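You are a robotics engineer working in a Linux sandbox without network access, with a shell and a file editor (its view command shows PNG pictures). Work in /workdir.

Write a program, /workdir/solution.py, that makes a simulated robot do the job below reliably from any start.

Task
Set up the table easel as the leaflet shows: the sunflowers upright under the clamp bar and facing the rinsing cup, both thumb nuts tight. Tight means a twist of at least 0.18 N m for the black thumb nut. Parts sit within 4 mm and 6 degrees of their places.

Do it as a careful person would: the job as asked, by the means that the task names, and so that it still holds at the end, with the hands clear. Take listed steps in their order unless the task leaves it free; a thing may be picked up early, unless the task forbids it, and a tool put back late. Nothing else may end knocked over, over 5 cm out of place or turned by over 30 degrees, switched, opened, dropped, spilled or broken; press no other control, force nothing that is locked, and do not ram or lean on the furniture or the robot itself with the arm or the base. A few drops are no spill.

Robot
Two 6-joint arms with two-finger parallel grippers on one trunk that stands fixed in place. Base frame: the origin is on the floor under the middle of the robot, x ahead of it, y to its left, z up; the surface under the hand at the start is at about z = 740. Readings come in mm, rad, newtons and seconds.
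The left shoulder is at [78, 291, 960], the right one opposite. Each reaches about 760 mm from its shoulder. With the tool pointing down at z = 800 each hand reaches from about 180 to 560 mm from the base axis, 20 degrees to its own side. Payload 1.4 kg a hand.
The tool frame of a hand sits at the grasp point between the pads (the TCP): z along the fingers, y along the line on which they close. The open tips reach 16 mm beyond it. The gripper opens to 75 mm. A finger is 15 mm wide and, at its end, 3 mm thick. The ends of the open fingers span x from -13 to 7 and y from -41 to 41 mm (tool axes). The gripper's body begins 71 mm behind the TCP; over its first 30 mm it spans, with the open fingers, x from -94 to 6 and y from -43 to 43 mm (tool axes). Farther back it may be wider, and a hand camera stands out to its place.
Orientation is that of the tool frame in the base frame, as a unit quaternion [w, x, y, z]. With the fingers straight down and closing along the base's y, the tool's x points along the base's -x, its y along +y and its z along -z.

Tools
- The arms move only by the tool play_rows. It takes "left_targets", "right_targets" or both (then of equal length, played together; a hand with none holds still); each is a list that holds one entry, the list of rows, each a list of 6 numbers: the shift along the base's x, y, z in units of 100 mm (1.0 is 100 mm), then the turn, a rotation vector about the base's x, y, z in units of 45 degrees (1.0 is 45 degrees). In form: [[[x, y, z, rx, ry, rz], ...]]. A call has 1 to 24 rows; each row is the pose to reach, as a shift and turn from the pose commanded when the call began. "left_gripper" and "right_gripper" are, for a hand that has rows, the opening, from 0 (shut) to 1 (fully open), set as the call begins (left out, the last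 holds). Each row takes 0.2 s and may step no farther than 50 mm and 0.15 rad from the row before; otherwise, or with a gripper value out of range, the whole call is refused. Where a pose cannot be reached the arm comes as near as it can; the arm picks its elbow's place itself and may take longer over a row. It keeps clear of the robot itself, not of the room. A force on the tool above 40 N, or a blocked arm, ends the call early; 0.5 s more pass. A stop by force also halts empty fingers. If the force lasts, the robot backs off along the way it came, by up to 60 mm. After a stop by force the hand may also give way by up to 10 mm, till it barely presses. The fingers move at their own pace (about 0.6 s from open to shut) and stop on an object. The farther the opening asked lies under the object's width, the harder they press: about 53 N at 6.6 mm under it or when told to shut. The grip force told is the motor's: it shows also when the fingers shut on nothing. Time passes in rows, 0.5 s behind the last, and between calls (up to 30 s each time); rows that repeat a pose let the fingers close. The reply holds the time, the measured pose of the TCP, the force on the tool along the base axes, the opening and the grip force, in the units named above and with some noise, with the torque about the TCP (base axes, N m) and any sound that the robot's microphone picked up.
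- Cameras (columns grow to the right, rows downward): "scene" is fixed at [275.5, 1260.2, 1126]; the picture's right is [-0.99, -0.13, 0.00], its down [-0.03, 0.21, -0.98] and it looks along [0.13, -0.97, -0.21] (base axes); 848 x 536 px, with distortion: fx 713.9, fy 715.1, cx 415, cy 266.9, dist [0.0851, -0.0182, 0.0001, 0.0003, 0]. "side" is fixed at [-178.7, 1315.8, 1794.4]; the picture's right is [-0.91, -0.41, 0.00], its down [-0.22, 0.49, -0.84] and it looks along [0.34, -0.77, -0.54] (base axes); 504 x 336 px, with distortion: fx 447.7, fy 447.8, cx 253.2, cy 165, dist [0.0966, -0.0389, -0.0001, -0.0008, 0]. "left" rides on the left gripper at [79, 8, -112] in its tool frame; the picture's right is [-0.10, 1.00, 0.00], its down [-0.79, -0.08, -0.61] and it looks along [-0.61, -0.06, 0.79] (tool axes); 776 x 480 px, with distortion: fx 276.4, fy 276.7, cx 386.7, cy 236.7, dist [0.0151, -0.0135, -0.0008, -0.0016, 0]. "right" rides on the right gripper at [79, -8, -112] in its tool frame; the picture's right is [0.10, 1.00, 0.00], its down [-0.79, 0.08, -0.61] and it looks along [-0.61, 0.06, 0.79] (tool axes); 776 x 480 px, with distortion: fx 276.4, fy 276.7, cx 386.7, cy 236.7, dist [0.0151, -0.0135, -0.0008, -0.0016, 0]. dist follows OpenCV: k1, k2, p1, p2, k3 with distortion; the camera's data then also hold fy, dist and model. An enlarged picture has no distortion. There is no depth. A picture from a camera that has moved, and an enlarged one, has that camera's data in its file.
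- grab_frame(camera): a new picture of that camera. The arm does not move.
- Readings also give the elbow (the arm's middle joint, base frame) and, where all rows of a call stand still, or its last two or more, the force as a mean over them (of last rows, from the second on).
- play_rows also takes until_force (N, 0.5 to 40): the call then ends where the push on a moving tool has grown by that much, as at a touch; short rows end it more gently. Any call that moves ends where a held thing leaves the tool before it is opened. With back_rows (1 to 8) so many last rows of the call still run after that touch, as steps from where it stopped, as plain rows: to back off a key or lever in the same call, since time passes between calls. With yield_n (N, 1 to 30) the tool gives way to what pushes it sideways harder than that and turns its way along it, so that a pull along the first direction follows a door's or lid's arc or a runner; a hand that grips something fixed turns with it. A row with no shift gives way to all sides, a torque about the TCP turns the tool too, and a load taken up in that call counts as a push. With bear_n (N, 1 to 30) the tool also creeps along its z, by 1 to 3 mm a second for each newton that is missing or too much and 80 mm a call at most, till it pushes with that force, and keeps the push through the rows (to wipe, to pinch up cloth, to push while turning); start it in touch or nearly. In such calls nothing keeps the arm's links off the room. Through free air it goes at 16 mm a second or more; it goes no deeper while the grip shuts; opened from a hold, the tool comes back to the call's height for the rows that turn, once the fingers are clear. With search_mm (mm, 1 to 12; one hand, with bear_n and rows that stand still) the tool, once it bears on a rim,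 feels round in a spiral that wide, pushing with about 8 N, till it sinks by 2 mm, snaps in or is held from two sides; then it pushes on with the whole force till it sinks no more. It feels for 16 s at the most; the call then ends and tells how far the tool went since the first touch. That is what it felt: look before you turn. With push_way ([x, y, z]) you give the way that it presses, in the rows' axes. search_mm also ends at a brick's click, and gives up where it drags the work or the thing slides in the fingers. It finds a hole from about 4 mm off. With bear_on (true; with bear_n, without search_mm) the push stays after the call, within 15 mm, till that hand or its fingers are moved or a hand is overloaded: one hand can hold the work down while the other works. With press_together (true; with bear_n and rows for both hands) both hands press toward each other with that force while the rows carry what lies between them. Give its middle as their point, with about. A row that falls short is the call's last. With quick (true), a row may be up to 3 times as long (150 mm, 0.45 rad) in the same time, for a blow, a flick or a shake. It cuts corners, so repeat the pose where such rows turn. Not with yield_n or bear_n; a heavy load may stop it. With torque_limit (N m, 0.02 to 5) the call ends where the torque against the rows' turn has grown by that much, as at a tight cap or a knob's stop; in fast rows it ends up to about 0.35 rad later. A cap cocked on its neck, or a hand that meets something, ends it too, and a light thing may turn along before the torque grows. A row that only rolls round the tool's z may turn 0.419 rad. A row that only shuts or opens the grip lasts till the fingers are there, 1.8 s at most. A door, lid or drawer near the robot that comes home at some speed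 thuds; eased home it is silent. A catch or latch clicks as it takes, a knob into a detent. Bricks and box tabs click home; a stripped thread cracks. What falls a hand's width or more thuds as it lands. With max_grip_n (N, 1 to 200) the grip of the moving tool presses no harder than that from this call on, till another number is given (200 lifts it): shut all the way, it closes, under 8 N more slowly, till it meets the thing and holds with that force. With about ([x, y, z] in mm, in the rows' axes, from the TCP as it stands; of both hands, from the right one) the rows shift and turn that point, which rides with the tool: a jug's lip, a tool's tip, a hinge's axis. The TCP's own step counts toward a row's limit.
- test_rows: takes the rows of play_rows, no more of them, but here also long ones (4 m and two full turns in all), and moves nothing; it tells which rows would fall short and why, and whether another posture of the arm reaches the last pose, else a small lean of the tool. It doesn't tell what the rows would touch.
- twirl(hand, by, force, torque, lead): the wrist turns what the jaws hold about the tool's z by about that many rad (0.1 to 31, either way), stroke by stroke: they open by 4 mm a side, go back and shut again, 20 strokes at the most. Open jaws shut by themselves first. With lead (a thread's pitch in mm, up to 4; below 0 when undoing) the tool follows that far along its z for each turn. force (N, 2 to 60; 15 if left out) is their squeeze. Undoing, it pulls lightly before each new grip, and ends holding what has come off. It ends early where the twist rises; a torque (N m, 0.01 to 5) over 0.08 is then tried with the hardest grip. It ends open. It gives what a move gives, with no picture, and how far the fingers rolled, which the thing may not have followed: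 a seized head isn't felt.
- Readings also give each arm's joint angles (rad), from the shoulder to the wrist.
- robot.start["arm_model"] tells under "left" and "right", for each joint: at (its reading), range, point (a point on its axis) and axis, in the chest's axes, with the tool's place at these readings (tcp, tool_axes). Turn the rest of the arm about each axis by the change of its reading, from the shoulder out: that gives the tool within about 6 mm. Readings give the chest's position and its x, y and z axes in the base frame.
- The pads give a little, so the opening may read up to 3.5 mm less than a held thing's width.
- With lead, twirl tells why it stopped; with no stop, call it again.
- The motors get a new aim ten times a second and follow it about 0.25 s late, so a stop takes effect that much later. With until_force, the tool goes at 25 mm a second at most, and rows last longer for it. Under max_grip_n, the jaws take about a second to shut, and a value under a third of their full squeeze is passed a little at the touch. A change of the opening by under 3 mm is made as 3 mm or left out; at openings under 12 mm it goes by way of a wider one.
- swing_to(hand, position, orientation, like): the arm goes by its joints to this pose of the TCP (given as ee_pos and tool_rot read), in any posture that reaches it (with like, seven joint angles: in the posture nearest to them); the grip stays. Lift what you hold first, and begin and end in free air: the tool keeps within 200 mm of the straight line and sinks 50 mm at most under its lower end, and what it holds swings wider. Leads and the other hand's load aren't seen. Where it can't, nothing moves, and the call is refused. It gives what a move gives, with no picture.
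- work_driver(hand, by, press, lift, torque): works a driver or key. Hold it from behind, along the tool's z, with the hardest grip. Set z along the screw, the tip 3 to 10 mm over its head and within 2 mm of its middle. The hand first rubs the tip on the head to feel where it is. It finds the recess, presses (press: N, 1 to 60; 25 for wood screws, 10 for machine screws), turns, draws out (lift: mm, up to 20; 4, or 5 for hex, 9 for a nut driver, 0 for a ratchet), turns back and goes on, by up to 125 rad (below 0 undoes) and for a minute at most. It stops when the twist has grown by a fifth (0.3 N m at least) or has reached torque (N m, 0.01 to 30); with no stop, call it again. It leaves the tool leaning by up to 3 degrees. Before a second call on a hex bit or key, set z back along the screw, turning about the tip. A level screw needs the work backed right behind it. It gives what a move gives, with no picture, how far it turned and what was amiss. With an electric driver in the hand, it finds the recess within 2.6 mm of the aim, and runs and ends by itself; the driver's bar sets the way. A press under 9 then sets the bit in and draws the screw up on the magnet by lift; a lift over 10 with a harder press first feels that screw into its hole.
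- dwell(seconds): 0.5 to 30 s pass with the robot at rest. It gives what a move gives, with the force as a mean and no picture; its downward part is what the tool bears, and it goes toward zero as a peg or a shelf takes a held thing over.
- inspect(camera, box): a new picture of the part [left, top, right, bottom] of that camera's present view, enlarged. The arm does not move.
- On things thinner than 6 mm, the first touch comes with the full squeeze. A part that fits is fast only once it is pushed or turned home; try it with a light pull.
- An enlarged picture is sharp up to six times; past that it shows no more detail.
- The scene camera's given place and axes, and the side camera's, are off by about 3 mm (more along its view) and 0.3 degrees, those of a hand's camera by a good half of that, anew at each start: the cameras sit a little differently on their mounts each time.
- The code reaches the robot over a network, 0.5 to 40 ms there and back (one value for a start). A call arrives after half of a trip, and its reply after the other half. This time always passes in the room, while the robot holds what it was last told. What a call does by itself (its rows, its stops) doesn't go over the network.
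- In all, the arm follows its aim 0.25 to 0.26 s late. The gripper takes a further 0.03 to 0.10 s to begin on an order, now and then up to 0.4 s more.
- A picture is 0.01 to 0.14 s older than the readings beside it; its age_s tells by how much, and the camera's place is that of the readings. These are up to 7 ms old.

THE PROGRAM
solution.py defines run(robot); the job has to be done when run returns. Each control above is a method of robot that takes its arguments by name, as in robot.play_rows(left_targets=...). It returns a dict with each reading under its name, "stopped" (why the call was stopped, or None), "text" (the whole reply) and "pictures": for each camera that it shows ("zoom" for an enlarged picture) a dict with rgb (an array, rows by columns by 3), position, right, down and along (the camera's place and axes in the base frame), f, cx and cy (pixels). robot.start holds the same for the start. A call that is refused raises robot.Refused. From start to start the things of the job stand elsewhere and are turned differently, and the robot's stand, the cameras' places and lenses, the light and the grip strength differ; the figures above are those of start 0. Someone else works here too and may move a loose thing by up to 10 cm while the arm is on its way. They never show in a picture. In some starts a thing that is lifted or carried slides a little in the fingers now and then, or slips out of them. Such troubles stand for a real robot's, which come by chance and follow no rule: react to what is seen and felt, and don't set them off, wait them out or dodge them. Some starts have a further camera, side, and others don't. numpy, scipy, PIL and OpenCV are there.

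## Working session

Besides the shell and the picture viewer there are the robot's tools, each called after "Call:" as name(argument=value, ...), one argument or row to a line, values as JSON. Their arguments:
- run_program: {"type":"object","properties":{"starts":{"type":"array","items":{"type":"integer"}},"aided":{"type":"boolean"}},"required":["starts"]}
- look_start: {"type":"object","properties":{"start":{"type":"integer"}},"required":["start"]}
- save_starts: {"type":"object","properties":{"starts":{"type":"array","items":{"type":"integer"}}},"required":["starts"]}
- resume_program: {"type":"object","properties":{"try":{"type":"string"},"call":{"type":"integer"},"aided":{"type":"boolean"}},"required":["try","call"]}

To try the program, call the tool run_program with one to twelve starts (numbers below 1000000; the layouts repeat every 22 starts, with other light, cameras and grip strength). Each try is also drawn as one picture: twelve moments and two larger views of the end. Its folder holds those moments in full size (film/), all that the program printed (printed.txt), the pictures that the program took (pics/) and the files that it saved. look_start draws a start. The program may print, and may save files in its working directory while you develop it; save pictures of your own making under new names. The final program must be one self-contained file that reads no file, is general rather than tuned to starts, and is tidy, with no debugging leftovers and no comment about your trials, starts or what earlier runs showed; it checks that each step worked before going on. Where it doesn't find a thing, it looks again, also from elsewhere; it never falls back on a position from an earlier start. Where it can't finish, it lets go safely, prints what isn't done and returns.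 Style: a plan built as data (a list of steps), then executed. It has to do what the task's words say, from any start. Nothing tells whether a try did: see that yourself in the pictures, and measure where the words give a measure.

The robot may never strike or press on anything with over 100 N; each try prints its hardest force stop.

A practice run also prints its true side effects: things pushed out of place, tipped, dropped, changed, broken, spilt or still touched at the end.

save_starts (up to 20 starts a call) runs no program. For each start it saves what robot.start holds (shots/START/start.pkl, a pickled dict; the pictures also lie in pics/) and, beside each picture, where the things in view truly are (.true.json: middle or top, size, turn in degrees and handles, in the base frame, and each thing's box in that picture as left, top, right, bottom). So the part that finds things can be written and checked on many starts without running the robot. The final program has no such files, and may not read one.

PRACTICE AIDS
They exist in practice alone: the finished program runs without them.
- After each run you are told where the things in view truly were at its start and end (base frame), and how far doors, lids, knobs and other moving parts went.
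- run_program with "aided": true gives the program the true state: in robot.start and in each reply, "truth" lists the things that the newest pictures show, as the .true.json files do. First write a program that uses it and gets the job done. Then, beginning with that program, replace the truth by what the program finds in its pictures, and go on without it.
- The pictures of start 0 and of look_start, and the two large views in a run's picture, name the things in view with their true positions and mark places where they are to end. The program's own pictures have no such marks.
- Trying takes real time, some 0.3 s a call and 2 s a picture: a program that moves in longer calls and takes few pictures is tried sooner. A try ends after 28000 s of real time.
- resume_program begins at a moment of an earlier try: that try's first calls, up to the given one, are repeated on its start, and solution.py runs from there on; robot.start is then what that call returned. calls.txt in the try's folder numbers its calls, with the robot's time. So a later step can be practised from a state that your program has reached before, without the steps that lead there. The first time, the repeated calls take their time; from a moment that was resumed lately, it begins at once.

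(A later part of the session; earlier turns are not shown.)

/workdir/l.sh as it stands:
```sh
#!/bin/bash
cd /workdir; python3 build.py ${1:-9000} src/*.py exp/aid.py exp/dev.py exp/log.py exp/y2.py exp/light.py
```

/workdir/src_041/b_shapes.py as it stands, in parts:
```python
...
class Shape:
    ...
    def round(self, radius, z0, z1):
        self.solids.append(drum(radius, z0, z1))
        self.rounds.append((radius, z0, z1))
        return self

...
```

Call:
run_program(
  starts=[72,73,74,75,76,77,78,79,80,81,82,83],
)

```text
start 72: the program ran to its end; ended at 1164 s after 936 calls; force stops 0; side effects: none; picture: runs/042_start72/film.png
truly, at the start (base frame, mm): easel foot middle [407.0, -172.0, 760.0], turned -22.0 degrees; easel upright middle [473.0, 11.0, 747.0], turned -92.0 degrees; easel upright middle [448.0, 62.0, 747.0], turned -91.0 degrees; easel ledge middle [308.0, -459.0, 753.0], turned 86.0 degrees; sunflower canvas middle [537.0, -454.0, 811.0], turned -78.0 degrees; dark clamp bar middle [402.0, -418.0, 749.0], turned -104.0 degrees; easel head bar middle [421.0, 210.0, 747.0], turned -66.0 degrees; rinsing cup middle [550.0, 174.0, 765.0], turned -88.0 degrees; black thumb nut middle [503.0, 344.0, 747.0], turned 130.0 degrees; black thumb nut middle [293.0, 180.0, 747.0], turned 170.0 degrees
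truly, at the end (base frame, mm): easel foot middle [446.0, -176.0, 760.0], turned -23.0 degrees; easel upright middle [511.0, -177.0, 874.0], turned -24.0 degrees; easel upright middle [402.0, -129.0, 874.0], turned 157.0 degrees; easel ledge middle [452.0, -163.0, 819.0], turned -24.0 degrees; sunflower canvas middle [447.0, -171.0, 883.0], turned -24.0 degrees; dark clamp bar middle [452.0, -164.0, 949.0], turned -24.0 degrees; easel head bar middle [456.0, -153.0, 987.0], turned -24.0 degrees; rinsing cup middle [427.0, -222.0, 771.0], turned -109.0 degrees; black thumb nut middle [511.0, -176.0, 1001.0], turned -63.0 degrees; black thumb nut middle [402.0, -129.0, 1001.0], turned 78.0 degrees; black rim ring middle [370.0, 700.0, 748.0], turned -90.0 degrees; canvas block middle [537.0, -454.0, 749.0], turned -78.0 degrees
stand the foot within reach: the foot is not where it was expected
A thumb nut is drawn tight with 0.38 N m.
A thumb nut is drawn tight with 0.34 N m.
The easel is set up.

start 73: the program ran to its end; ended at 1200 s after 950 calls; force stops 0; side effects: none; picture: runs/042_start73/film.png
truly, at the start (base frame, mm): easel foot middle [534.0, -44.0, 760.0], turned -110.0 degrees; easel upright middle [508.0, 127.0, 747.0], turned -86.0 degrees; easel upright middle [449.0, 192.0, 747.0], turned -89.0 degrees; easel ledge middle [325.0, -395.0, 753.0], turned 80.0 degrees; sunflower canvas middle [607.0, -353.0, 811.0], turned -57.0 degrees; dark clamp bar middle [447.0, -470.0, 749.0], turned -77.0 degrees; easel head bar middle [368.0, 252.0, 747.0], turned 174.0 degrees; rinsing cup middle [598.0, 353.0, 765.0], turned -53.0 degrees; black thumb nut middle [415.0, 409.0, 747.0], turned 63.0 degrees; black thumb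 nut middle [389.0, 331.0, 747.0], turned 50.0 degrees; canvas block middle [607.0, -353.0, 749.0], turned -57.0 degrees
truly, at the end (base frame, mm): easel foot middle [430.0, -92.0, 760.0], turned -30.0 degrees; easel upright middle [390.0, -41.0, 874.0], turned -30.0 degrees; easel upright middle [495.0, -101.0, 874.0], turned -30.0 degrees; easel ledge middle [437.0, -80.0, 819.0], turned -30.0 degrees; sunflower canvas middle [431.0, -90.0, 883.0], turned -30.0 degrees; dark clamp bar middle [436.0, -82.0, 949.0], turned -30.0 degrees; easel head bar middle [442.0, -72.0, 987.0], turned 149.0 degrees; rinsing cup middle [406.0, -136.0, 771.0], turned -34.0 degrees; black thumb nut middle [390.0, -42.0, 1001.0], turned -53.0 degrees; black thumb nut middle [494.0, -102.0, 1001.0], turned 176.0 degrees; black rim ring middle [370.0, 800.0, 748.0], turned -90.0 degrees
A thumb nut is drawn tight with 0.30 N m.
A thumb nut is drawn tight with 0.31 N m.
The easel is set up.

start 74: the program ran to its end; ended at 1117 s after 891 calls; force stops 0; side effects: none; picture: runs/042_start74/film.png
truly, at the start (base frame, mm): easel foot middle [536.0, -32.0, 760.0], turned 77.0 degrees; easel upright middle [449.0, 125.0, 747.0], turned -90.0 degrees; easel upright middle [445.0, 187.0, 747.0], turned -82.0 degrees; easel ledge middle [339.0, -190.0, 753.0], turned -77.0 degrees; sunflower canvas middle [575.0, -308.0, 811.0], turned -92.0 degrees; dark clamp bar middle [377.0, -444.0, 749.0], turned -59.0 degrees; easel head bar middle [505.0, 453.0, 747.0], turned 29.0 degrees; rinsing cup middle [636.0, 223.0, 765.0], turned 164.0 degrees; black thumb nut middle [432.0, 359.0, 747.0], turned -6.0 degrees; black thumb nut middle [334.0, 322.0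, 747.0], turned 107.0 degrees; canvas block middle [575.0, -308.0, 749.0], turned -92.0 degrees
truly, at the end (base frame, mm): easel foot middle [443.0, 11.0, 760.0], turned 81.0 degrees; easel upright middle [428.0, 74.0, 873.0], turned -99.0 degrees; easel upright middle [409.0, -44.0, 873.0], turned -99.0 degrees; easel ledge middle [429.0, 13.0, 819.0], turned 81.0 degrees; sunflower canvas middle [440.0, 10.0, 883.0], turned 81.0 degrees; dark clamp bar middle [431.0, 13.0, 949.0], turned 81.0 degrees; easel head bar middle [419.0, 15.0, 987.0], turned -99.0 degrees; rinsing cup middle [491.0, 2.0, 771.0], turned -102.0 degrees; black thumb nut middle [429.0, 74.0, 1001.0], turned -55.0 degrees; black thumb nut middle [410.0, -44.0, 1001.0], turned 128.0 degrees; black rim ring middle [370.0, 800.0, 748.0], turned -90.0 degrees
A thumb nut is drawn tight with 0.31 N m.
A thumb nut is drawn tight with 0.34 N m.
The easel is set up.

start 75: the program ran to its end; ended at 1080 s after 900 calls; force stops 0; side effects: none; picture: runs/042_start75/film.png
truly, at the start (base frame, mm): easel foot middle [556.0, -105.0, 760.0], turned -6.0 degrees; easel upright middle [553.0, 29.0, 747.0], turned -90.0 degrees; easel upright middle [537.0, 90.0, 747.0], turned -91.0 degrees; easel ledge middle [366.0, -391.0, 753.0], turned 79.0 degrees; sunflower canvas middle [632.0, -372.0, 811.0], turned -102.0 degrees; dark clamp bar middle [502.0, -378.0, 749.0], turned -84.0 degrees; easel head bar middle [481.0, 146.0, 747.0], turned -7.0 degrees; rinsing cup middle [745.0, 146.0, 765.0], turned 38.0 degrees; black thumb nut middle [517.0, 256.0, 747.0], turned -117.0 degrees; black thumb nut middle [339.0, -174.0, 747.0], turned 122.0 degrees; black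 rim ring middle [420.0, 700.0, 748.0], turned -90.0 degrees
truly, at the end (base frame, mm): easel foot middle [389.0, -16.0, 760.0], turned 86.0 degrees; easel upright middle [361.0, -74.0, 874.0], turned -94.0 degrees; easel upright middle [369.0, 45.0, 874.0], turned 86.0 degrees; easel ledge middle [375.0, -15.0, 819.0], turned 86.0 degrees; sunflower canvas middle [387.0, -15.0, 882.0], turned 86.0 degrees; dark clamp bar middle [378.0, -15.0, 949.0], turned 86.0 degrees; easel head bar middle [366.0, -14.0, 987.0], turned -93.0 degrees; rinsing cup middle [438.0, -19.0, 771.0], turned 37.0 degrees; black thumb nut middle [370.0, 45.0, 1001.0], turned 172.0 degrees; black thumb nut middle [362.0, -74.0, 1001.0], turned 116.0 degrees; black rim ring middle [420.0, 700.0, 748.0], turned -90.0 degrees
A thumb nut is drawn tight with 0.33 N m.
A thumb nut is drawn tight with 0.32 N m.
The easel is set up.

start 76: the program ran to its end; ended at 1094 s after 883 calls; force stops 0; side effects: none; picture: runs/042_start76/film.png
truly, at the start (base frame, mm): easel foot middle [486.0, 19.0, 760.0], turned -170.0 degrees; easel upright middle [422.0, 165.0, 747.0], turned -92.0 degrees; easel upright middle [392.0, 249.0, 747.0], turned -87.0 degrees; easel ledge middle [304.0, -120.0, 753.0], turned 90.0 degrees; sunflower canvas middle [546.0, -279.0, 811.0], turned -102.0 degrees; dark clamp bar middle [436.0, -303.0, 749.0], turned 96.0 degrees; easel head bar middle [305.0, 348.0, 747.0], turned -161.0 degrees; rinsing cup middle [307.0, 454.0, 765.0], turned 100.0 degrees; black thumb nut middle [405.0, 419.0, 747.0], turned 4.0 degrees; black thumb nut middle [538.0, 354.0, 747.0], turned -45.0 degrees; canvas block middle [546.0, -279.0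, 749.0], turned -102.0 degrees
truly, at the end (base frame, mm): easel foot middle [452.0, 20.0, 760.0], turned -107.0 degrees; easel upright middle [458.0, -44.0, 874.0], turned -107.0 degrees; easel upright middle [492.0, 70.0, 874.0], turned -106.0 degrees; easel ledge middle [465.0, 16.0, 819.0], turned -107.0 degrees; sunflower canvas middle [454.0, 21.0, 883.0], turned -107.0 degrees; dark clamp bar middle [463.0, 17.0, 949.0], turned -107.0 degrees; easel head bar middle [474.0, 13.0, 987.0], turned 73.0 degrees; rinsing cup middle [404.0, 34.0, 771.0], turned 13.0 degrees; black thumb nut middle [491.0, 70.0, 1001.0], turned -77.0 degrees; black thumb nut middle [457.0, -44.0, 1001.0], turned -115.0 degrees; black rim ring middle [320.0, 850.0, 748.0], turned -90.0 degrees
A thumb nut is drawn tight with 0.30 N m.
A thumb nut is drawn tight with 0.34 N m.
The easel is set up.

start 77: the program ran to its end; ended at 1111 s after 907 calls; force stops 0; side effects: none; picture: runs/042_start77/film.png
truly, at the start (base frame, mm): easel foot middle [610.0, -94.0, 760.0], turned 105.0 degrees; easel upright middle [567.0, 90.0, 747.0], turned -89.0 degrees; easel upright middle [549.0, 135.0, 747.0], turned -90.0 degrees; easel ledge middle [427.0, -317.0, 753.0], turned -95.0 degrees; sunflower canvas middle [684.0, -417.0, 811.0], turned -120.0 degrees; dark clamp bar middle [528.0, -394.0, 749.0], turned -82.0 degrees; easel head bar middle [551.0, 406.0, 747.0], turned -148.0 degrees; rinsing cup middle [540.0, 293.0, 765.0], turned 170.0 degrees; black thumb nut middle [467.0, 222.0, 747.0], turned 117.0 degrees; black thumb nut middle [410.0, 229.0, 747.0], turned 81.0 degrees; black rim ring middle [470.0, 750.0, 748.0], turned -90.0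 degrees
truly, at the end (base frame, mm): easel foot middle [463.0, -68.0, 760.0], turned 166.0 degrees; easel upright middle [399.0, -77.0, 874.0], turned 166.0 degrees; easel upright middle [515.0, -106.0, 874.0], turned 166.0 degrees; easel ledge middle [459.0, -81.0, 819.0], turned 166.0 degrees; sunflower canvas middle [463.0, -70.0, 883.0], turned 166.0 degrees; dark clamp bar middle [460.0, -79.0, 949.0], turned 166.0 degrees; easel head bar middle [456.0, -90.0, 987.0], turned 166.0 degrees; rinsing cup middle [475.0, -20.0, 771.0], turned 135.0 degrees; black thumb nut middle [399.0, -76.0, 1001.0], turned 16.0 degrees; black thumb nut middle [515.0, -105.0, 1001.0], turned 11.0 degrees; black rim ring middle [470.0, 750.0, 748.0], turned -90.0 degrees
slide the clamp bar onto the canvas: the right arm cannot reach so far
slide the clamp bar onto the canvas: the clamp cannot be taken to its place as it is held
A thumb nut is drawn tight with 0.37 N m.
A thumb nut is drawn tight with 0.33 N m.
The easel is set up.

start 78: the program ran to its end; ended at 1117 s after 887 calls; force stops 0; side effects: none; picture: runs/042_start78/film.png
truly, at the start (base frame, mm): easel foot middle [510.0, -119.0, 760.0], turned -120.0 degrees; easel upright middle [494.0, 68.0, 747.0], turned -89.0 degrees; easel upright middle [483.0, 143.0, 747.0], turned -89.0 degrees; easel ledge middle [397.0, -421.0, 753.0], turned -80.0 degrees; sunflower canvas middle [637.0, -415.0, 811.0], turned -78.0 degrees; dark clamp bar middle [530.0, -393.0, 749.0], turned -89.0 degrees; easel head bar middle [519.0, 209.0, 747.0], turned 4.0 degrees; rinsing cup middle [675.0, 223.0, 765.0], turned -152.0 degrees; black thumb nut middle [467.0, 276.0, 747.0], turned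 -144.0 degrees; black thumb nut middle [373.0, 213.0, 747.0], turned -158.0 degrees; black rim ring middle [420.0, 750.0, 748.0], turned -90.0 degrees
truly, at the end (base frame, mm): easel foot middle [391.0, -2.0, 760.0], turned 90.0 degrees; easel upright middle [366.0, 58.0, 874.0], turned -90.0 degrees; easel upright middle [365.0, -61.0, 874.0], turned -90.0 degrees; easel ledge middle [377.0, -1.0, 819.0], turned 90.0 degrees; sunflower canvas middle [385.0, -1.0, 883.0], turned 90.0 degrees; dark clamp bar middle [377.0, -2.0, 949.0], turned 90.0 degrees; easel head bar middle [364.0, -2.0, 987.0], turned -90.0 degrees; rinsing cup middle [441.0, -3.0, 771.0], turned 86.0 degrees; black thumb nut middle [365.0, 58.0, 1001.0], turned 107.0 degrees; black thumb nut middle [364.0, -61.0, 1001.0], turned -154.0 degrees; black rim ring middle [420.0, 750.0, 748.0], turned -90.0 degrees
slide the ledge down the uprights: the ledge is not where it was expected
A thumb nut is drawn tight with 0.31 N m.
A thumb nut is drawn tight with 0.34 N m.
The easel is set up.

start 79: the program ran to its end; ended at 1096 s after 880 calls; force stops 0; side effects: none; picture: runs/042_start79/film.png
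truly, at the start (base frame, mm): easel foot middle [440.0, -172.0, 760.0], turned -106.0 degrees; easel upright middle [416.0, 15.0, 747.0], turned -84.0 degrees; easel upright middle [448.0, 120.0, 747.0], turned -96.0 degrees; easel ledge middle [295.0, -470.0, 753.0], turned 83.0 degrees; sunflower canvas middle [505.0, -478.0, 811.0], turned -93.0 degrees; dark clamp bar middle [397.0, -436.0, 749.0], turned -76.0 degrees; easel head bar middle [491.0, 199.0, 747.0], turned -170.0 degrees; rinsing cup middle [609.0, 11.0, 765.0], turned 79.0 degrees; black thumb nut middle [362.0, 246.0, 747.0], turned -34.0 degrees; black thumb nut middle [257.0, 285.0, 747.0], turned -3.0 degrees; canvas block middle [505.0, -478.0, 749.0], turned -93.0 degrees
truly, at the end (base frame, mm): easel foot middle [419.0, -161.0, 760.0], turned -47.0 degrees; easel upright middle [478.0, -188.0, 874.0], turned -47.0 degrees; easel upright middle [396.0, -101.0, 874.0], turned -47.0 degrees; easel ledge middle [429.0, -151.0, 819.0], turned -47.0 degrees; sunflower canvas middle [420.0, -159.0, 883.0], turned -47.0 degrees; dark clamp bar middle [428.0, -153.0, 949.0], turned -47.0 degrees; easel head bar middle [436.0, -145.0, 987.0], turned 133.0 degrees; rinsing cup middle [383.0, -194.0, 771.0], turned 180.0 degrees; black thumb nut middle [396.0, -101.0, 1001.0], turned 5.0 degrees; black thumb nut middle [477.0, -188.0, 1001.0], turned -66.0 degrees; black rim ring middle [320.0, 700.0, 748.0], turned -90.0 degrees; canvas block middle [504.0, -478.0, 749.0], turned -93.0 degrees
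slide the ledge down the uprights: something lies under the ledge
A thumb nut is drawn tight with 0.33 N m.
A thumb nut is drawn tight with 0.30 N m.
The easel is set up.

start 80: the program ran to its end; ended at 988 s after 815 calls; force stops 0; side effects: none; picture: runs/042_start80/film.png
truly, at the start (base frame, mm): easel foot middle [405.0, -114.0, 760.0], turned 86.0 degrees; easel upright middle [412.0, 41.0, 747.0], turned -90.0 degrees; easel upright middle [436.0, 147.0, 747.0], turned -90.0 degrees; easel ledge middle [278.0, -404.0, 753.0], turned 81.0 degrees; sunflower canvas middle [608.0, -396.0, 811.0], turned -110.0 degrees; dark clamp bar middle [427.0, -415.0, 749.0], turned -110.0 degrees; easel head bar middle [454.0, 356.0, 747.0], turned 44.0 degrees; rinsing cup middle [314.0, 348.0, 765.0], turned -30.0 degrees; black thumb nut middle [547.0, 233.0, 747.0], turned 130.0 degrees; black thumb nut middle [566.0, -45.0, 747.0], turned -58.0 degrees; canvas block middle [608.0, -396.0, 749.0], turned -110.0 degrees
truly, at the end (base frame, mm): easel foot middle [373.0, -25.0, 760.0], turned 90.0 degrees; easel upright middle [349.0, 34.0, 874.0], turned -90.0 degrees; easel upright middle [348.0, -85.0, 874.0], turned -90.0 degrees; easel ledge middle [359.0, -25.0, 819.0], turned 90.0 degrees; sunflower canvas middle [371.0, -25.0, 883.0], turned 90.0 degrees; dark clamp bar middle [362.0, -25.0, 949.0], turned 90.0 degrees; easel head bar middle [350.0, -25.0, 987.0], turned -89.0 degrees; rinsing cup middle [423.0, -26.0, 771.0], turned -63.0 degrees; black thumb nut middle [350.0, -85.0, 1001.0], turned 71.0 degrees; black thumb nut middle [350.0, 34.0, 1001.0], turned -28.0 degrees; black rim ring middle [320.0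, 750.0, 748.0], turned -90.0 degrees
A thumb nut is drawn tight with 0.31 N m.
A thumb nut is drawn tight with 0.30 N m.
The easel is set up.

start 81: the program ran to its end; ended at 1176 s after 961 calls; force stops 0; side effects: none; picture: runs/042_start81/film.png
truly, at the start (base frame, mm): easel foot middle [463.0, -251.0, 760.0], turned 175.0 degrees; easel upright middle [420.0, -111.0, 747.0], turned -89.0 degrees; easel upright middle [365.0, -60.0, 747.0], turned -90.0 degrees; easel ledge middle [336.0, -541.0, 753.0], turned 80.0 degrees; sunflower canvas middle [488.0, -584.0, 811.0], turned -54.0 degrees; dark clamp bar middle [254.0, -309.0, 749.0], turned 77.0 degrees; easel head bar middle [496.0, 98.0, 747.0], turned 74.0 degrees; rinsing cup middle [236.0, -152.0, 765.0], turned -89.0 degrees; black thumb nut middle [529.0, -63.0, 747.0], turned 13.0 degrees; black thumb nut middle [240.0, 158.0, 747.0], turned -131.0 degrees; canvas block middle [488.0, -584.0, 749.0], turned -54.0 degrees
truly, at the end (base frame, mm): easel foot middle [454.0, -267.0, 760.0], turned 46.0 degrees; easel upright middle [478.0, -208.0, 874.0], turned -134.0 degrees; easel upright middle [395.0, -294.0, 874.0], turned -134.0 degrees; easel ledge middle [444.0, -258.0, 819.0], turned 46.0 degrees; sunflower canvas middle [454.0, -265.0, 882.0], turned 46.0 degrees; dark clamp bar middle [446.0, -260.0, 948.0], turned 46.0 degrees; easel head bar middle [438.0, -252.0, 987.0], turned 46.0 degrees; rinsing cup middle [490.0, -302.0, 771.0], turned -174.0 degrees; black thumb nut middle [479.0, -209.0, 1001.0], turned 33.0 degrees; black thumb nut middle [397.0, -295.0, 1001.0], turned 144.0 degrees; black rim ring middle [320.0, 550.0, 748.0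], turned -90.0 degrees; canvas block middle [487.0, -583.0, 749.0], turned -54.0 degrees; slotted turntable middle [465.0, 675.0, 760.0], turned -90.0 degrees
stand the foot within reach: the foot has moved
put the second upright into the foot: the post slipped out of the fingers
put the head bar on the studs: the head slipped out of the fingers
A thumb nut is drawn tight with 0.34 N m.
A thumb nut is drawn tight with 0.33 N m.
The easel is set up.

start 82: the program ran to its end; ended at 1062 s after 856 calls; force stops 0; side effects: none; picture: runs/042_start82/film.png
truly, at the start (base frame, mm): easel foot middle [472.0, -86.0, 760.0], turned -99.0 degrees; easel upright middle [341.0, 77.0, 747.0], turned -88.0 degrees; easel upright middle [454.0, 139.0, 747.0], turned -86.0 degrees; easel ledge middle [277.0, -188.0, 753.0], turned -88.0 degrees; sunflower canvas middle [485.0, -357.0, 811.0], turned -101.0 degrees; dark clamp bar middle [322.0, -450.0, 749.0], turned -68.0 degrees; easel head bar middle [294.0, 279.0, 747.0], turned 115.0 degrees; rinsing cup middle [416.0, 326.0, 765.0], turned -120.0 degrees; black thumb nut middle [657.0, 289.0, 747.0], turned 120.0 degrees; black thumb nut middle [572.0, 196.0, 747.0], turned 70.0 degrees; black rim ring middle [320.0, 750.0, 748.0], turned -90.0 degrees; canvas block middle [485.0, -357.0, 749.0], turned -101.0 degrees; leaflet middle [688.0, -201.0, 873.0], turned -89.0 degrees
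truly, at the end (base frame, mm): easel foot middle [374.0, 63.0, 760.0], turned -75.0 degrees; easel upright middle [382.0, 127.0, 874.0], turned -75.0 degrees; easel upright middle [413.0, 11.0, 874.0], turned -75.0 degrees; easel ledge middle [387.0, 66.0, 819.0], turned -75.0 degrees; sunflower canvas middle [376.0, 63.0, 883.0], turned -75.0 degrees; dark clamp bar middle [385.0, 66.0, 949.0], turned -75.0 degrees; easel head bar middle [396.0, 68.0, 987.0], turned 105.0 degrees; rinsing cup middle [326.0, 50.0, 771.0], turned 27.0 degrees; black thumb nut middle [412.0, 11.0, 1001.0], turned 98.0 degrees; black thumb nut middle [381.0, 126.0, 1001.0], turned 2.0 degrees; black rim ring middle [320.0, 750.0, 748.0], turned -90.0 degrees; canvas block middle [483.0, -357.0, 749.0], turned -101.0 degrees
A thumb nut is drawn tight with 0.31 N m.
A thumb nut is drawn tight with 0.42 N m.
The easel is set up.

start 83: the program ran to its end; ended at 1101 s after 890 calls; force stops 0; side effects: none; picture: runs/042_start83/film.png
truly, at the start (base frame, mm): easel foot middle [492.0, -147.0, 760.0], turned -111.0 degrees; easel upright middle [438.0, 32.0, 747.0], turned -89.0 degrees; easel upright middle [472.0, 128.0, 747.0], turned -68.0 degrees; easel ledge middle [370.0, -417.0, 753.0], turned 52.0 degrees; sunflower canvas middle [531.0, -471.0, 811.0], turned -87.0 degrees; dark clamp bar middle [295.0, -214.0, 749.0], turned -101.0 degrees; easel head bar middle [367.0, 351.0, 747.0], turned 176.0 degrees; rinsing cup middle [642.0, 310.0, 765.0], turned -104.0 degrees; black thumb nut middle [488.0, 265.0, 747.0], turned -29.0 degrees; black thumb nut middle [330.0, -79.0, 747.0], turned -78.0 degrees; black rim ring middle [320.0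, 700.0, 748.0], turned -90.0 degrees
truly, at the end (base frame, mm): easel foot middle [480.0, -196.0, 760.0], turned -163.0 degrees; easel upright middle [545.0, -202.0, 874.0], turned -162.0 degrees; easel upright middle [431.0, -237.0, 874.0], turned -163.0 degrees; easel ledge middle [484.0, -209.0, 819.0], turned -163.0 degrees; sunflower canvas middle [482.0, -198.0, 883.0], turned -163.0 degrees; dark clamp bar middle [484.0, -208.0, 949.0], turned -163.0 degrees; easel head bar middle [487.0, -219.0, 987.0], turned 17.0 degrees; rinsing cup middle [466.0, -149.0, 771.0], turned -177.0 degrees; black thumb nut middle [431.0, -236.0, 1001.0], turned -4.0 degrees; black thumb nut middle [544.0, -201.0, 1001.0], turned -111.0 degrees; black rim ring middle [320.0, 700.0, 748.0], turned -90.0 degrees; canvas block middle [529.0, -471.0, 749.0], turned -87.0 degrees
put the first upright into the foot: the post has moved
A thumb nut is drawn tight with 0.33 N m.
A thumb nut is drawn tight with 0.31 N m.
The easel is set up.
```

```bash
cd /workdir; ls runs/042_start78 runs/042_start78/film; cat runs/042_start78/printed.txt | head; ls runs/042_start78/pics | tail -5
```

```text
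runs/042_start78:
calls.txt
film
film.png
pics
printed.txt
solution.py

runs/042_start78/film:
00_0s.png
01_46s.png
02_86s.png
03_144s.png
04_207s.png
05_277s.png
06_379s.png
07_525s.png
08_691s.png
09_856s.png
10_1002s.png
11_1117s.png
slide the ledge down the uprights: the ledge is not where it was expected
A thumb nut is drawn tight with 0.31 N m.
A thumb nut is drawn tight with 0.34 N m.
The easel is set up.
935_zoom.png
941_zoom.json
941_zoom.png
942_zoom.json
942_zoom.png
```

View /workdir/runs/042_start81/film.png

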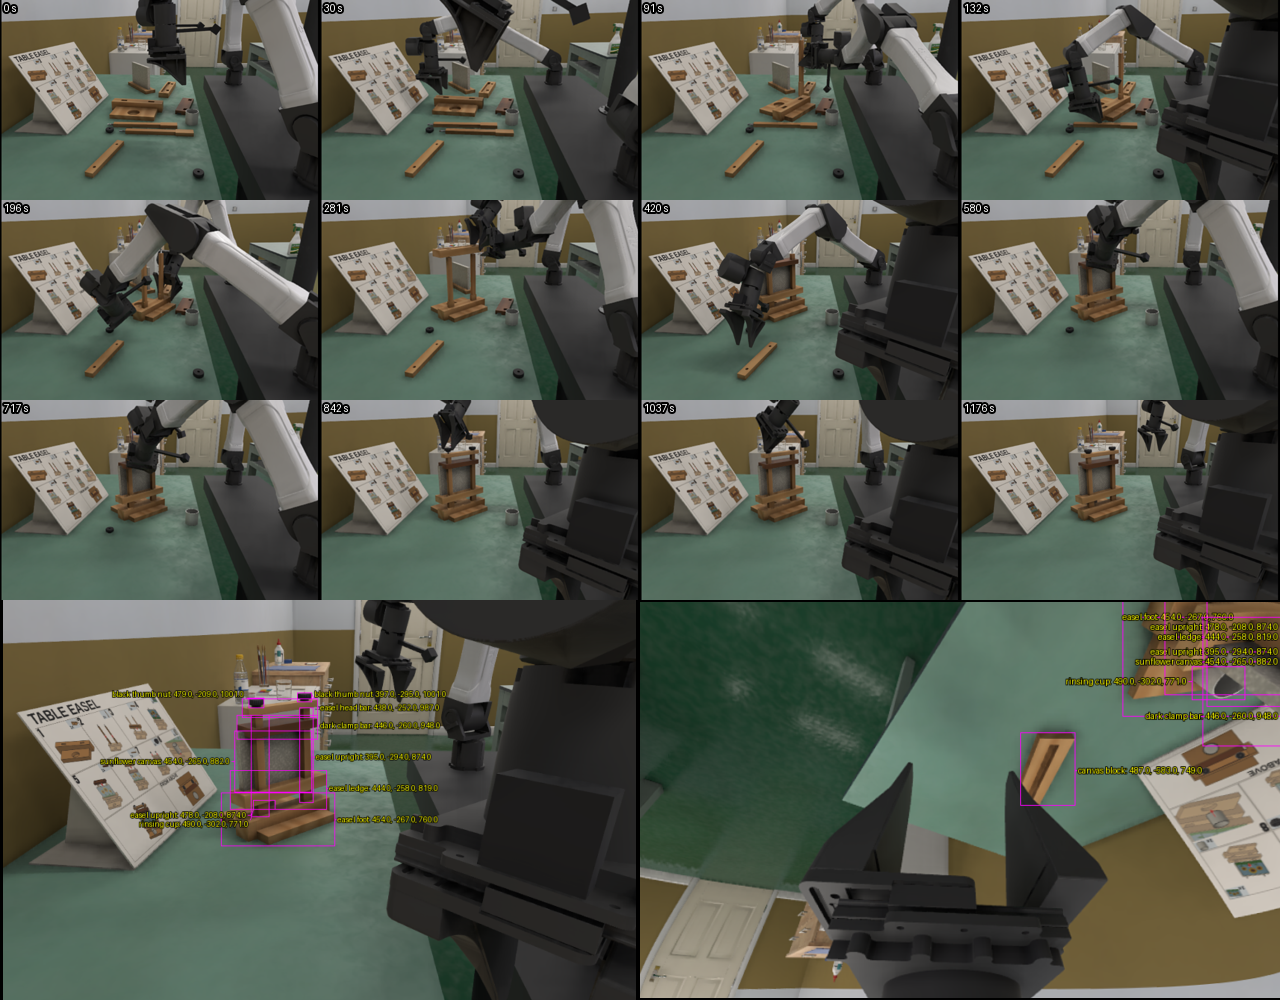

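```bash
cd /workdir; cat > judge.py <<'EOF'
import numpy as np, sys
# per start: foot, post, post, ledge, canvas, clamp, head, cup, nut, nut as (x, y, z, turn)
def judge(D):
    for s, rows in D.items():
        r = np.array(rows, float); f = r[0]; a = np.radians(f[3])
        R = np.array([[np.cos(a), -np.sin(a)], [np.sin(a), np.cos(a)]])
        loc = np.column_stack([(r[:, :2] - f[:2]) @ R + (0, -25), r[:, 2]])
        names = 'foot post post ledge canvas clamp head cup nut nut'.split()
        want = dict(foot=(0,-25,760), post=(60,0,873.3), ledge=(0,-11,819), canvas=(0,-21,882.2), clamp=(0,-12,949.2), head=(0,0,987), cup=(0,-75,771), nut=(60,0,1001))
        out = []
        for n, p, row in zip(names, loc, r):
            if n in ('post', 'nut'): p = p * (np.sign(p[0]), 1, 1)
            d = np.linalg.norm(p - want[n]); period = 180 if n in ('post', 'head') else 360
            t = 0 if n in ('cup', 'nut') else abs((row[3] - f[3] + period / 2) % period - period / 2)
            out.append((d, t, n, np.round(p - want[n], 1)))
        w = max(out, key=lambda o: o[0])
        print(s, 'worst shift %.1f (%s %s)' % (w[0], w[2], w[3]), 'worst turn %.0f' % max(o[1] for o in out), ' canvas', out[4][3])
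D = {
72:[(446,-176,760,-23),(511,-177,874,-24),(402,-129,874,157),(452,-163,819,-24),(447,-171,883,-24),(452,-164,949,-24),(456,-153,987,-24),(427,-222,771,0),(511,-176,1001,0),(402,-129,1001,0)],
73:[(430,-92,760,-30),(390,-41,874,-30),(495,-101,874,-30),(437,-80,819,-30),(431,-90,883,-30),(436,-82,949,-30),(442,-72,987,149),(406,-136,771,0),(390,-42,1001,0),(494,-102,1001,0)],
74:[(443,11,760,81),(428,74,873,-99),(409,-44,873,-99),(429,13,819,81),(440,10,883,81),(431,13,949,81),(419,15,987,-99),(491,2,771,0),(429,74,1001,0),(410,-44,1001,0)],
75:[(389,-16,760,86),(361,-74,874,-94),(369,45,874,86),(375,-15,819,86),(387,-15,882,86),(378,-15,949,86),(366,-14,987,-93),(438,-19,771,0),(370,45,1001,0),(362,-74,1001,0)],
76:[(452,20,760,-107),(458,-44,874,-107),(492,70,874,-106),(465,16,819,-107),(454,21,883,-107),(463,17,949,-107),(474,13,987,73),(404,34,771,0),(491,70,1001,0),(457,-44,1001,0)],
77:[(463,-68,760,166),(399,-77,874,166),(515,-106,874,166),(459,-81,819,166),(463,-70,883,166),(460,-79,949,166),(456,-90,987,166),(475,-20,771,0),(399,-76,1001,0),(515,-105,1001,0)],
78:[(391,-2,760,90),(366,58,874,-90),(365,-61,874,-90),(377,-1,819,90),(385,-1,883,90),(377,-2,949,90),(364,-2,987,-90),(441,-3,771,0),(365,58,1001,0),(364,-61,1001,0)],
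79:[(419,-161,760,-47),(478,-188,874,-47),(396,-101,874,-47),(429,-151,819,-47),(420,-159,883,-47),(428,-153,949,-47),(436,-145,987,133),(383,-194,771,0),(396,-101,1001,0),(477,-188,1001,0)],
80:[(373,-25,760,90),(349,34,874,-90),(348,-85,874,-90),(359,-25,819,90),(371,-25,883,90),(362,-25,949,90),(350,-25,987,-89),(423,-26,771,0),(350,-85,1001,0),(350,34,1001,0)],
81:[(454,-267,760,46),(478,-208,874,-134),(395,-294,874,-134),(444,-258,819,46),(454,-265,882,46),(446,-260,948,46),(438,-252,987,46),(490,-302,771,0),(479,-209,1001,0),(397,-295,1001,0)],
82:[(374,63,760,-75),(382,127,874,-75),(413,11,874,-75),(387,66,819,-75),(376,63,883,-75),(385,66,949,-75),(396,68,987,105),(326,50,771,0),(412,11,1001,0),(381,126,1001,0)],
83:[(480,-196,760,-163),(545,-202,874,-162),(431,-237,874,-163),(484,-209,819,-163),(482,-198,883,-163),(484,-208,949,-163),(487,-219,987,17),(466,-149,771,0),(431,-236,1001,0),(544,-201,1001,0)],
}
if __name__ == '__main__': judge(D)
EOF
python3 judge.py
```

```text
72 worst shift 1.7 (post [-1.1  1.1  0.7]) worst turn 1  canvas [-1.   1.   0.8]
73 worst shift 1.9 (canvas [-0.1 -1.8  0.8]) worst turn 1  canvas [-0.1 -1.8  0.8]
74 worst shift 2.0 (canvas [-1.5 -1.2  0.8]) worst turn 0  canvas [-1.5 -1.2  0.8]
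75 worst shift 2.1 (nut [-0.3 -2.1  0. ]) worst turn 1  canvas [ 0.9 -1.9 -0.2]
76 worst shift 2.9 (canvas [-1.5 -2.4  0.8]) worst turn 1  canvas [-1.5 -2.4  0.8]
77 worst shift 2.4 (head [ 1.5 -2.   0. ]) worst turn 0  canvas [-0.5 -2.1  0.8]
78 worst shift 2.4 (canvas [1.  2.  0.8]) worst turn 0  canvas [1.  2.  0.8]
79 worst shift 2.2 (canvas [-0.8 -1.9  0.8]) worst turn 0  canvas [-0.8 -1.9  0.8]
80 worst shift 2.2 (nut [-1. -2.  0.]) worst turn 1  canvas [-0.  -2.   0.8]
81 worst shift 3.5 (nut [-0.3 -3.4  0. ]) worst turn 0  canvas [ 1.4 -2.6 -0.2]
82 worst shift 2.6 (head [ 0.9 -2.5  0. ]) worst turn 0  canvas [ 0.5 -2.1  0.8]
83 worst shift 2.2 (canvas [-1.3 -1.5  0.8]) worst turn 1  canvas [-1.3 -1.5  0.8]
```

```bash
cd /workdir; cat > judge2.py <<'EOF'
import numpy as np
from judge import D
E = {
60:[(441,-51,760,-89),(467,-110,873,-89),(464,9,873,-89),(455,-51,819,-89),(443,-53,883,-89),(453,-51,949,-89),(465,-50,987,-89),(392,-53,771,0),(464,9,1001,0),(466,-110,1001,0)],
61:[(474,-149,760,-149),(435,-200,874,-149),(538,-139,874,-149),(481,-160,819,-149),(477,-149,883,-149),(480,-159,949,-149),(485,-169,987,30),(449,-107,771,0),(434,-199,1001,0),(537,-138,1001,0)],
62:[(462,-40,760,-87),(489,-98,873,-87),(483,21,873,-87),(475,-39,819,-87),(464,-40,883,-87),(474,-39,949,-87),(485,-38,987,-88),(412,-43,771,0),(489,-98,1001,0),(483,21,1001,0)],
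63:[(388,-67,760,87),(364,-6,874,-92),(359,-125,874,-92),(373,-66,819,87),(383,-67,883,88),(373,-66,949,87),(360,-66,987,-92),(437,-70,771,0),(358,-125,1001,0),(363,-7,1001,0)],
64:[(402,-166,760,-52),(385,-104,873,-52),(459,-197,873,-52),(413,-157,819,-52),(404,-164,883,-52),(412,-158,949,-52),(421,-151,987,128),(363,-196,771,0),(385,-104,1001,0),(458,-197,1001,0)],
65:[(416,-154,760,-105),(424,-218,873,-105),(455,-103,873,-105),(429,-158,819,-105),(418,-154,883,-105),(428,-158,949,-105),(439,-161,987,75),(368,-142,771,0),(455,-103,1001,0),(424,-218,1001,0)],
66:[(419,32,760,-60),(470,-8,873,-60),(411,96,873,-60),(431,38,819,-60),(421,32,883,-60),(430,38,949,-60),(439,43,987,-61),(375,7,771,0),(469,-8,1001,0),(410,95,1001,0)],
67:[(436,83,760,-154),(393,35,874,-154),(501,87,874,-154),(442,71,819,-154),(438,82,883,-155),(441,73,949,-154),(446,62,987,25),(416,128,771,0),(500,88,1001,0),(393,36,1001,0)],
68:[(436,-6,760,-92),(459,-66,873,-92),(462,53,873,-91),(450,-7,819,-92),(438,-6,883,-92),(448,-6,949,-92),(459,-7,987,88),(386,-5,771,0),(458,-66,1001,0),(462,53,1001,0)],
69:[(466,-172,760,-118),(460,-236,873,-118),(516,-132,873,-118),(478,-179,819,-118),(468,-174,883,-118),(477,-178,949,-118),(487,-184,987,-118),(422,-148,771,0),(459,-236,1001,0),(515,-131,1001,0)],
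70:[(500,-216,760,-163),(564,-221,874,-162),(451,-256,874,-162),(504,-229,819,-163),(503,-217,883,-163),(504,-227,949,-163),(507,-238,987,-163),(486,-168,771,0),(564,-220,1001,0),(451,-255,1001,0)],
71:[(443,-98,760,180),(383,-122,874,-180),(503,-123,874,-180),(443,-112,819,180),(443,-100,883,180),(443,-110,949,180),(442,-121,987,0),(444,-49,771,0),(383,-121,1001,0),(503,-122,1001,0)],
}
np.set_printoptions(linewidth=200, precision=1, suppress=True, floatmode='fixed', sign=' ')
print('    y offsets: post post ledge canvas clamp head cup nut nut | x offsets')
for s, rows in {**E, **D}.items():
    r = np.array(rows, float); f = r[0]; a = np.radians(f[3])
    R = np.array([[np.cos(a), -np.sin(a)], [np.sin(a), np.cos(a)]])
    loc = (r[:, :2] - f[:2]) @ R + (0, -25)
    y = loc[1:, 1] - (0, 0, -11, -21, -12, 0, -75, 0, 0)
    x = loc[1:, 0] - 60 * np.sign(loc[1:, 0]) * (1, 1, 0, 0, 0, 0, 0, 1, 1)
    print(s, y, x)
EOF
python3 judge2.py
```

```text
    y offsets: post post ledge canvas clamp head cup nut nut | x offsets
60 [-0.0 -1.0 -0.0 -2.0 -1.0 -1.0  1.0 -1.0 -1.0] [-0.6  0.4  0.2  2.0  0.2 -0.6  1.1  0.4 -0.6]
61 [-1.4 -0.6 -1.0 -2.5 -1.3 -2.2  1.1 -2.7 -2.0] [-0.3 -0.0 -0.3 -2.6  0.0  0.9 -0.2  0.0  0.3]
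62 [-1.1 -0.8 -1.0 -2.0 -1.0 -1.9 -0.1 -1.1 -0.8] [-0.7  0.2 -0.3  0.1 -0.4 -0.8  0.4 -0.7  0.2]
63 [ 2.2  0.9  1.0  1.0  2.0  3.0  0.9  1.9  3.1] [-0.3  0.6  0.2 -0.3  0.2 -0.5 -0.4  0.5 -1.4]
64 [-0.2  0.8  0.2 -1.2 -0.2 -0.8  0.8 -0.2  0.0] [ 0.7 -0.5 -0.3 -0.3 -0.1 -0.1 -0.4  0.7 -1.1]
65 [-0.7 -0.5 -0.4 -2.1 -0.4 -1.0  0.5 -0.5 -0.7] [-0.3  0.6  0.5 -0.5  0.8  0.8  0.8  0.6 -0.3]
66 [-0.8  0.1 -0.6 -2.3 -0.5 -2.2 -0.6 -1.7 -1.3] [ 0.1  0.6  0.8  1.0  0.3  0.5 -0.3 -0.4  0.9]
67 [-0.7 -0.1 -0.6 -2.2 -1.8 -1.7  0.8 -1.4 -1.6] [-0.3 -0.2 -0.1 -1.4 -0.1  0.2 -1.8  0.3 -0.7]
68 [ 0.1 -1.1  0.0 -2.0 -1.0 -2.0 -0.0 -0.9 -1.1] [-0.8  0.1  0.5 -0.1 -0.4  0.2  0.7 -0.8  0.1]
69 [-0.3  0.4 -0.1 -1.3 -0.5 -0.8 -0.1 -1.1 -1.0] [-0.7  1.2  0.5  0.8  0.1  0.7 -0.5 -0.2  0.8]
70 [-1.5 -1.1 -0.4 -2.2 -1.3 -1.9  0.0 -2.5 -2.0] [ 0.3 -1.4 -0.0 -2.6 -0.6 -0.3 -0.6 -0.0 -1.7]
71 [-1.0 -0.0  0.0 -2.0 -1.0 -2.0  1.0 -2.0 -1.0] [ 0.0  0.0 -0.0 -0.0 -0.0  1.0 -1.0  0.0  0.0]
72 [-0.5  1.1  0.3  1.0  0.4  0.1  0.2  0.4  1.1] [ 0.2  1.1  0.4 -1.0  0.8  0.2  0.5 -0.2  1.1]
73 [-0.8 -0.3 -0.1 -1.8 -1.3 -1.7 -0.1 -1.7 -1.7] [-0.1  0.8  0.1 -0.1  0.2  0.4  1.2  0.4  0.4]
74 [-0.3 -0.0  0.1 -1.2 -0.8 -0.7  1.2 -1.3 -1.0] [-0.1  0.4 -0.2 -1.5  0.1  0.2 -1.4  0.0  0.5]
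75 [-1.1 -0.8  0.0 -1.9 -2.0 -1.9  0.9 -1.8 -2.1] [ 0.2 -0.5  0.0  0.9  0.2  0.4  0.4 -0.5  0.3]
76 [-0.6 -1.4 -0.4 -2.4 -1.6 -1.9  0.0 -2.3 -1.5] [-0.6  0.5  0.0 -1.5 -0.3  0.3  0.6  0.8 -0.3]
77 [-0.8 -0.7 -0.4 -2.1 -1.6 -2.0  0.5 -1.8 -1.7] [-0.1  0.4  0.7 -0.5  0.2  1.5 -0.0  0.2  0.6]
78 [ 0.0  1.0  0.0  2.0  1.0  2.0  0.0  1.0  2.0] [ 0.0  1.0  1.0  1.0 -0.0 -0.0 -1.0  0.0  1.0]
79 [-0.3 -0.9  0.1 -1.9 -1.0 -1.7  1.2 -0.9 -1.0] [-0.0  0.4 -0.5 -0.8  0.3 -0.1 -0.4  0.4 -0.7]
80 [-1.0 -0.0  0.0 -2.0 -2.0 -2.0  0.0 -2.0 -2.0] [-1.0  0.0 -0.0 -0.0 -0.0 -0.0 -1.0  0.0 -1.0]
81 [-1.3 -1.3 -0.6 -2.6 -2.4 -3.1 -0.2 -2.7 -3.4] [-0.9 -0.4 -0.5  1.4 -0.5 -0.3 -0.2 -0.9  0.3]
82 [-0.7 -0.8 -0.7 -2.1 -1.6 -2.5  0.3 -1.8 -1.9] [ 0.3  0.3  0.5  0.5 -0.1  0.9  0.1  0.1  1.0]
83 [-0.3 -0.1 -0.4 -1.5 -0.4 -1.0  1.0 -1.1 -1.5] [-0.4 -1.2 -0.0 -1.3 -0.3  0.0 -0.4 -1.4  0.3]
```

```bash
cd /workdir; cp solution.py final_042.py; cmp final_041.py final_042.py; ./l.sh 11000
```

```text
(no output)
```

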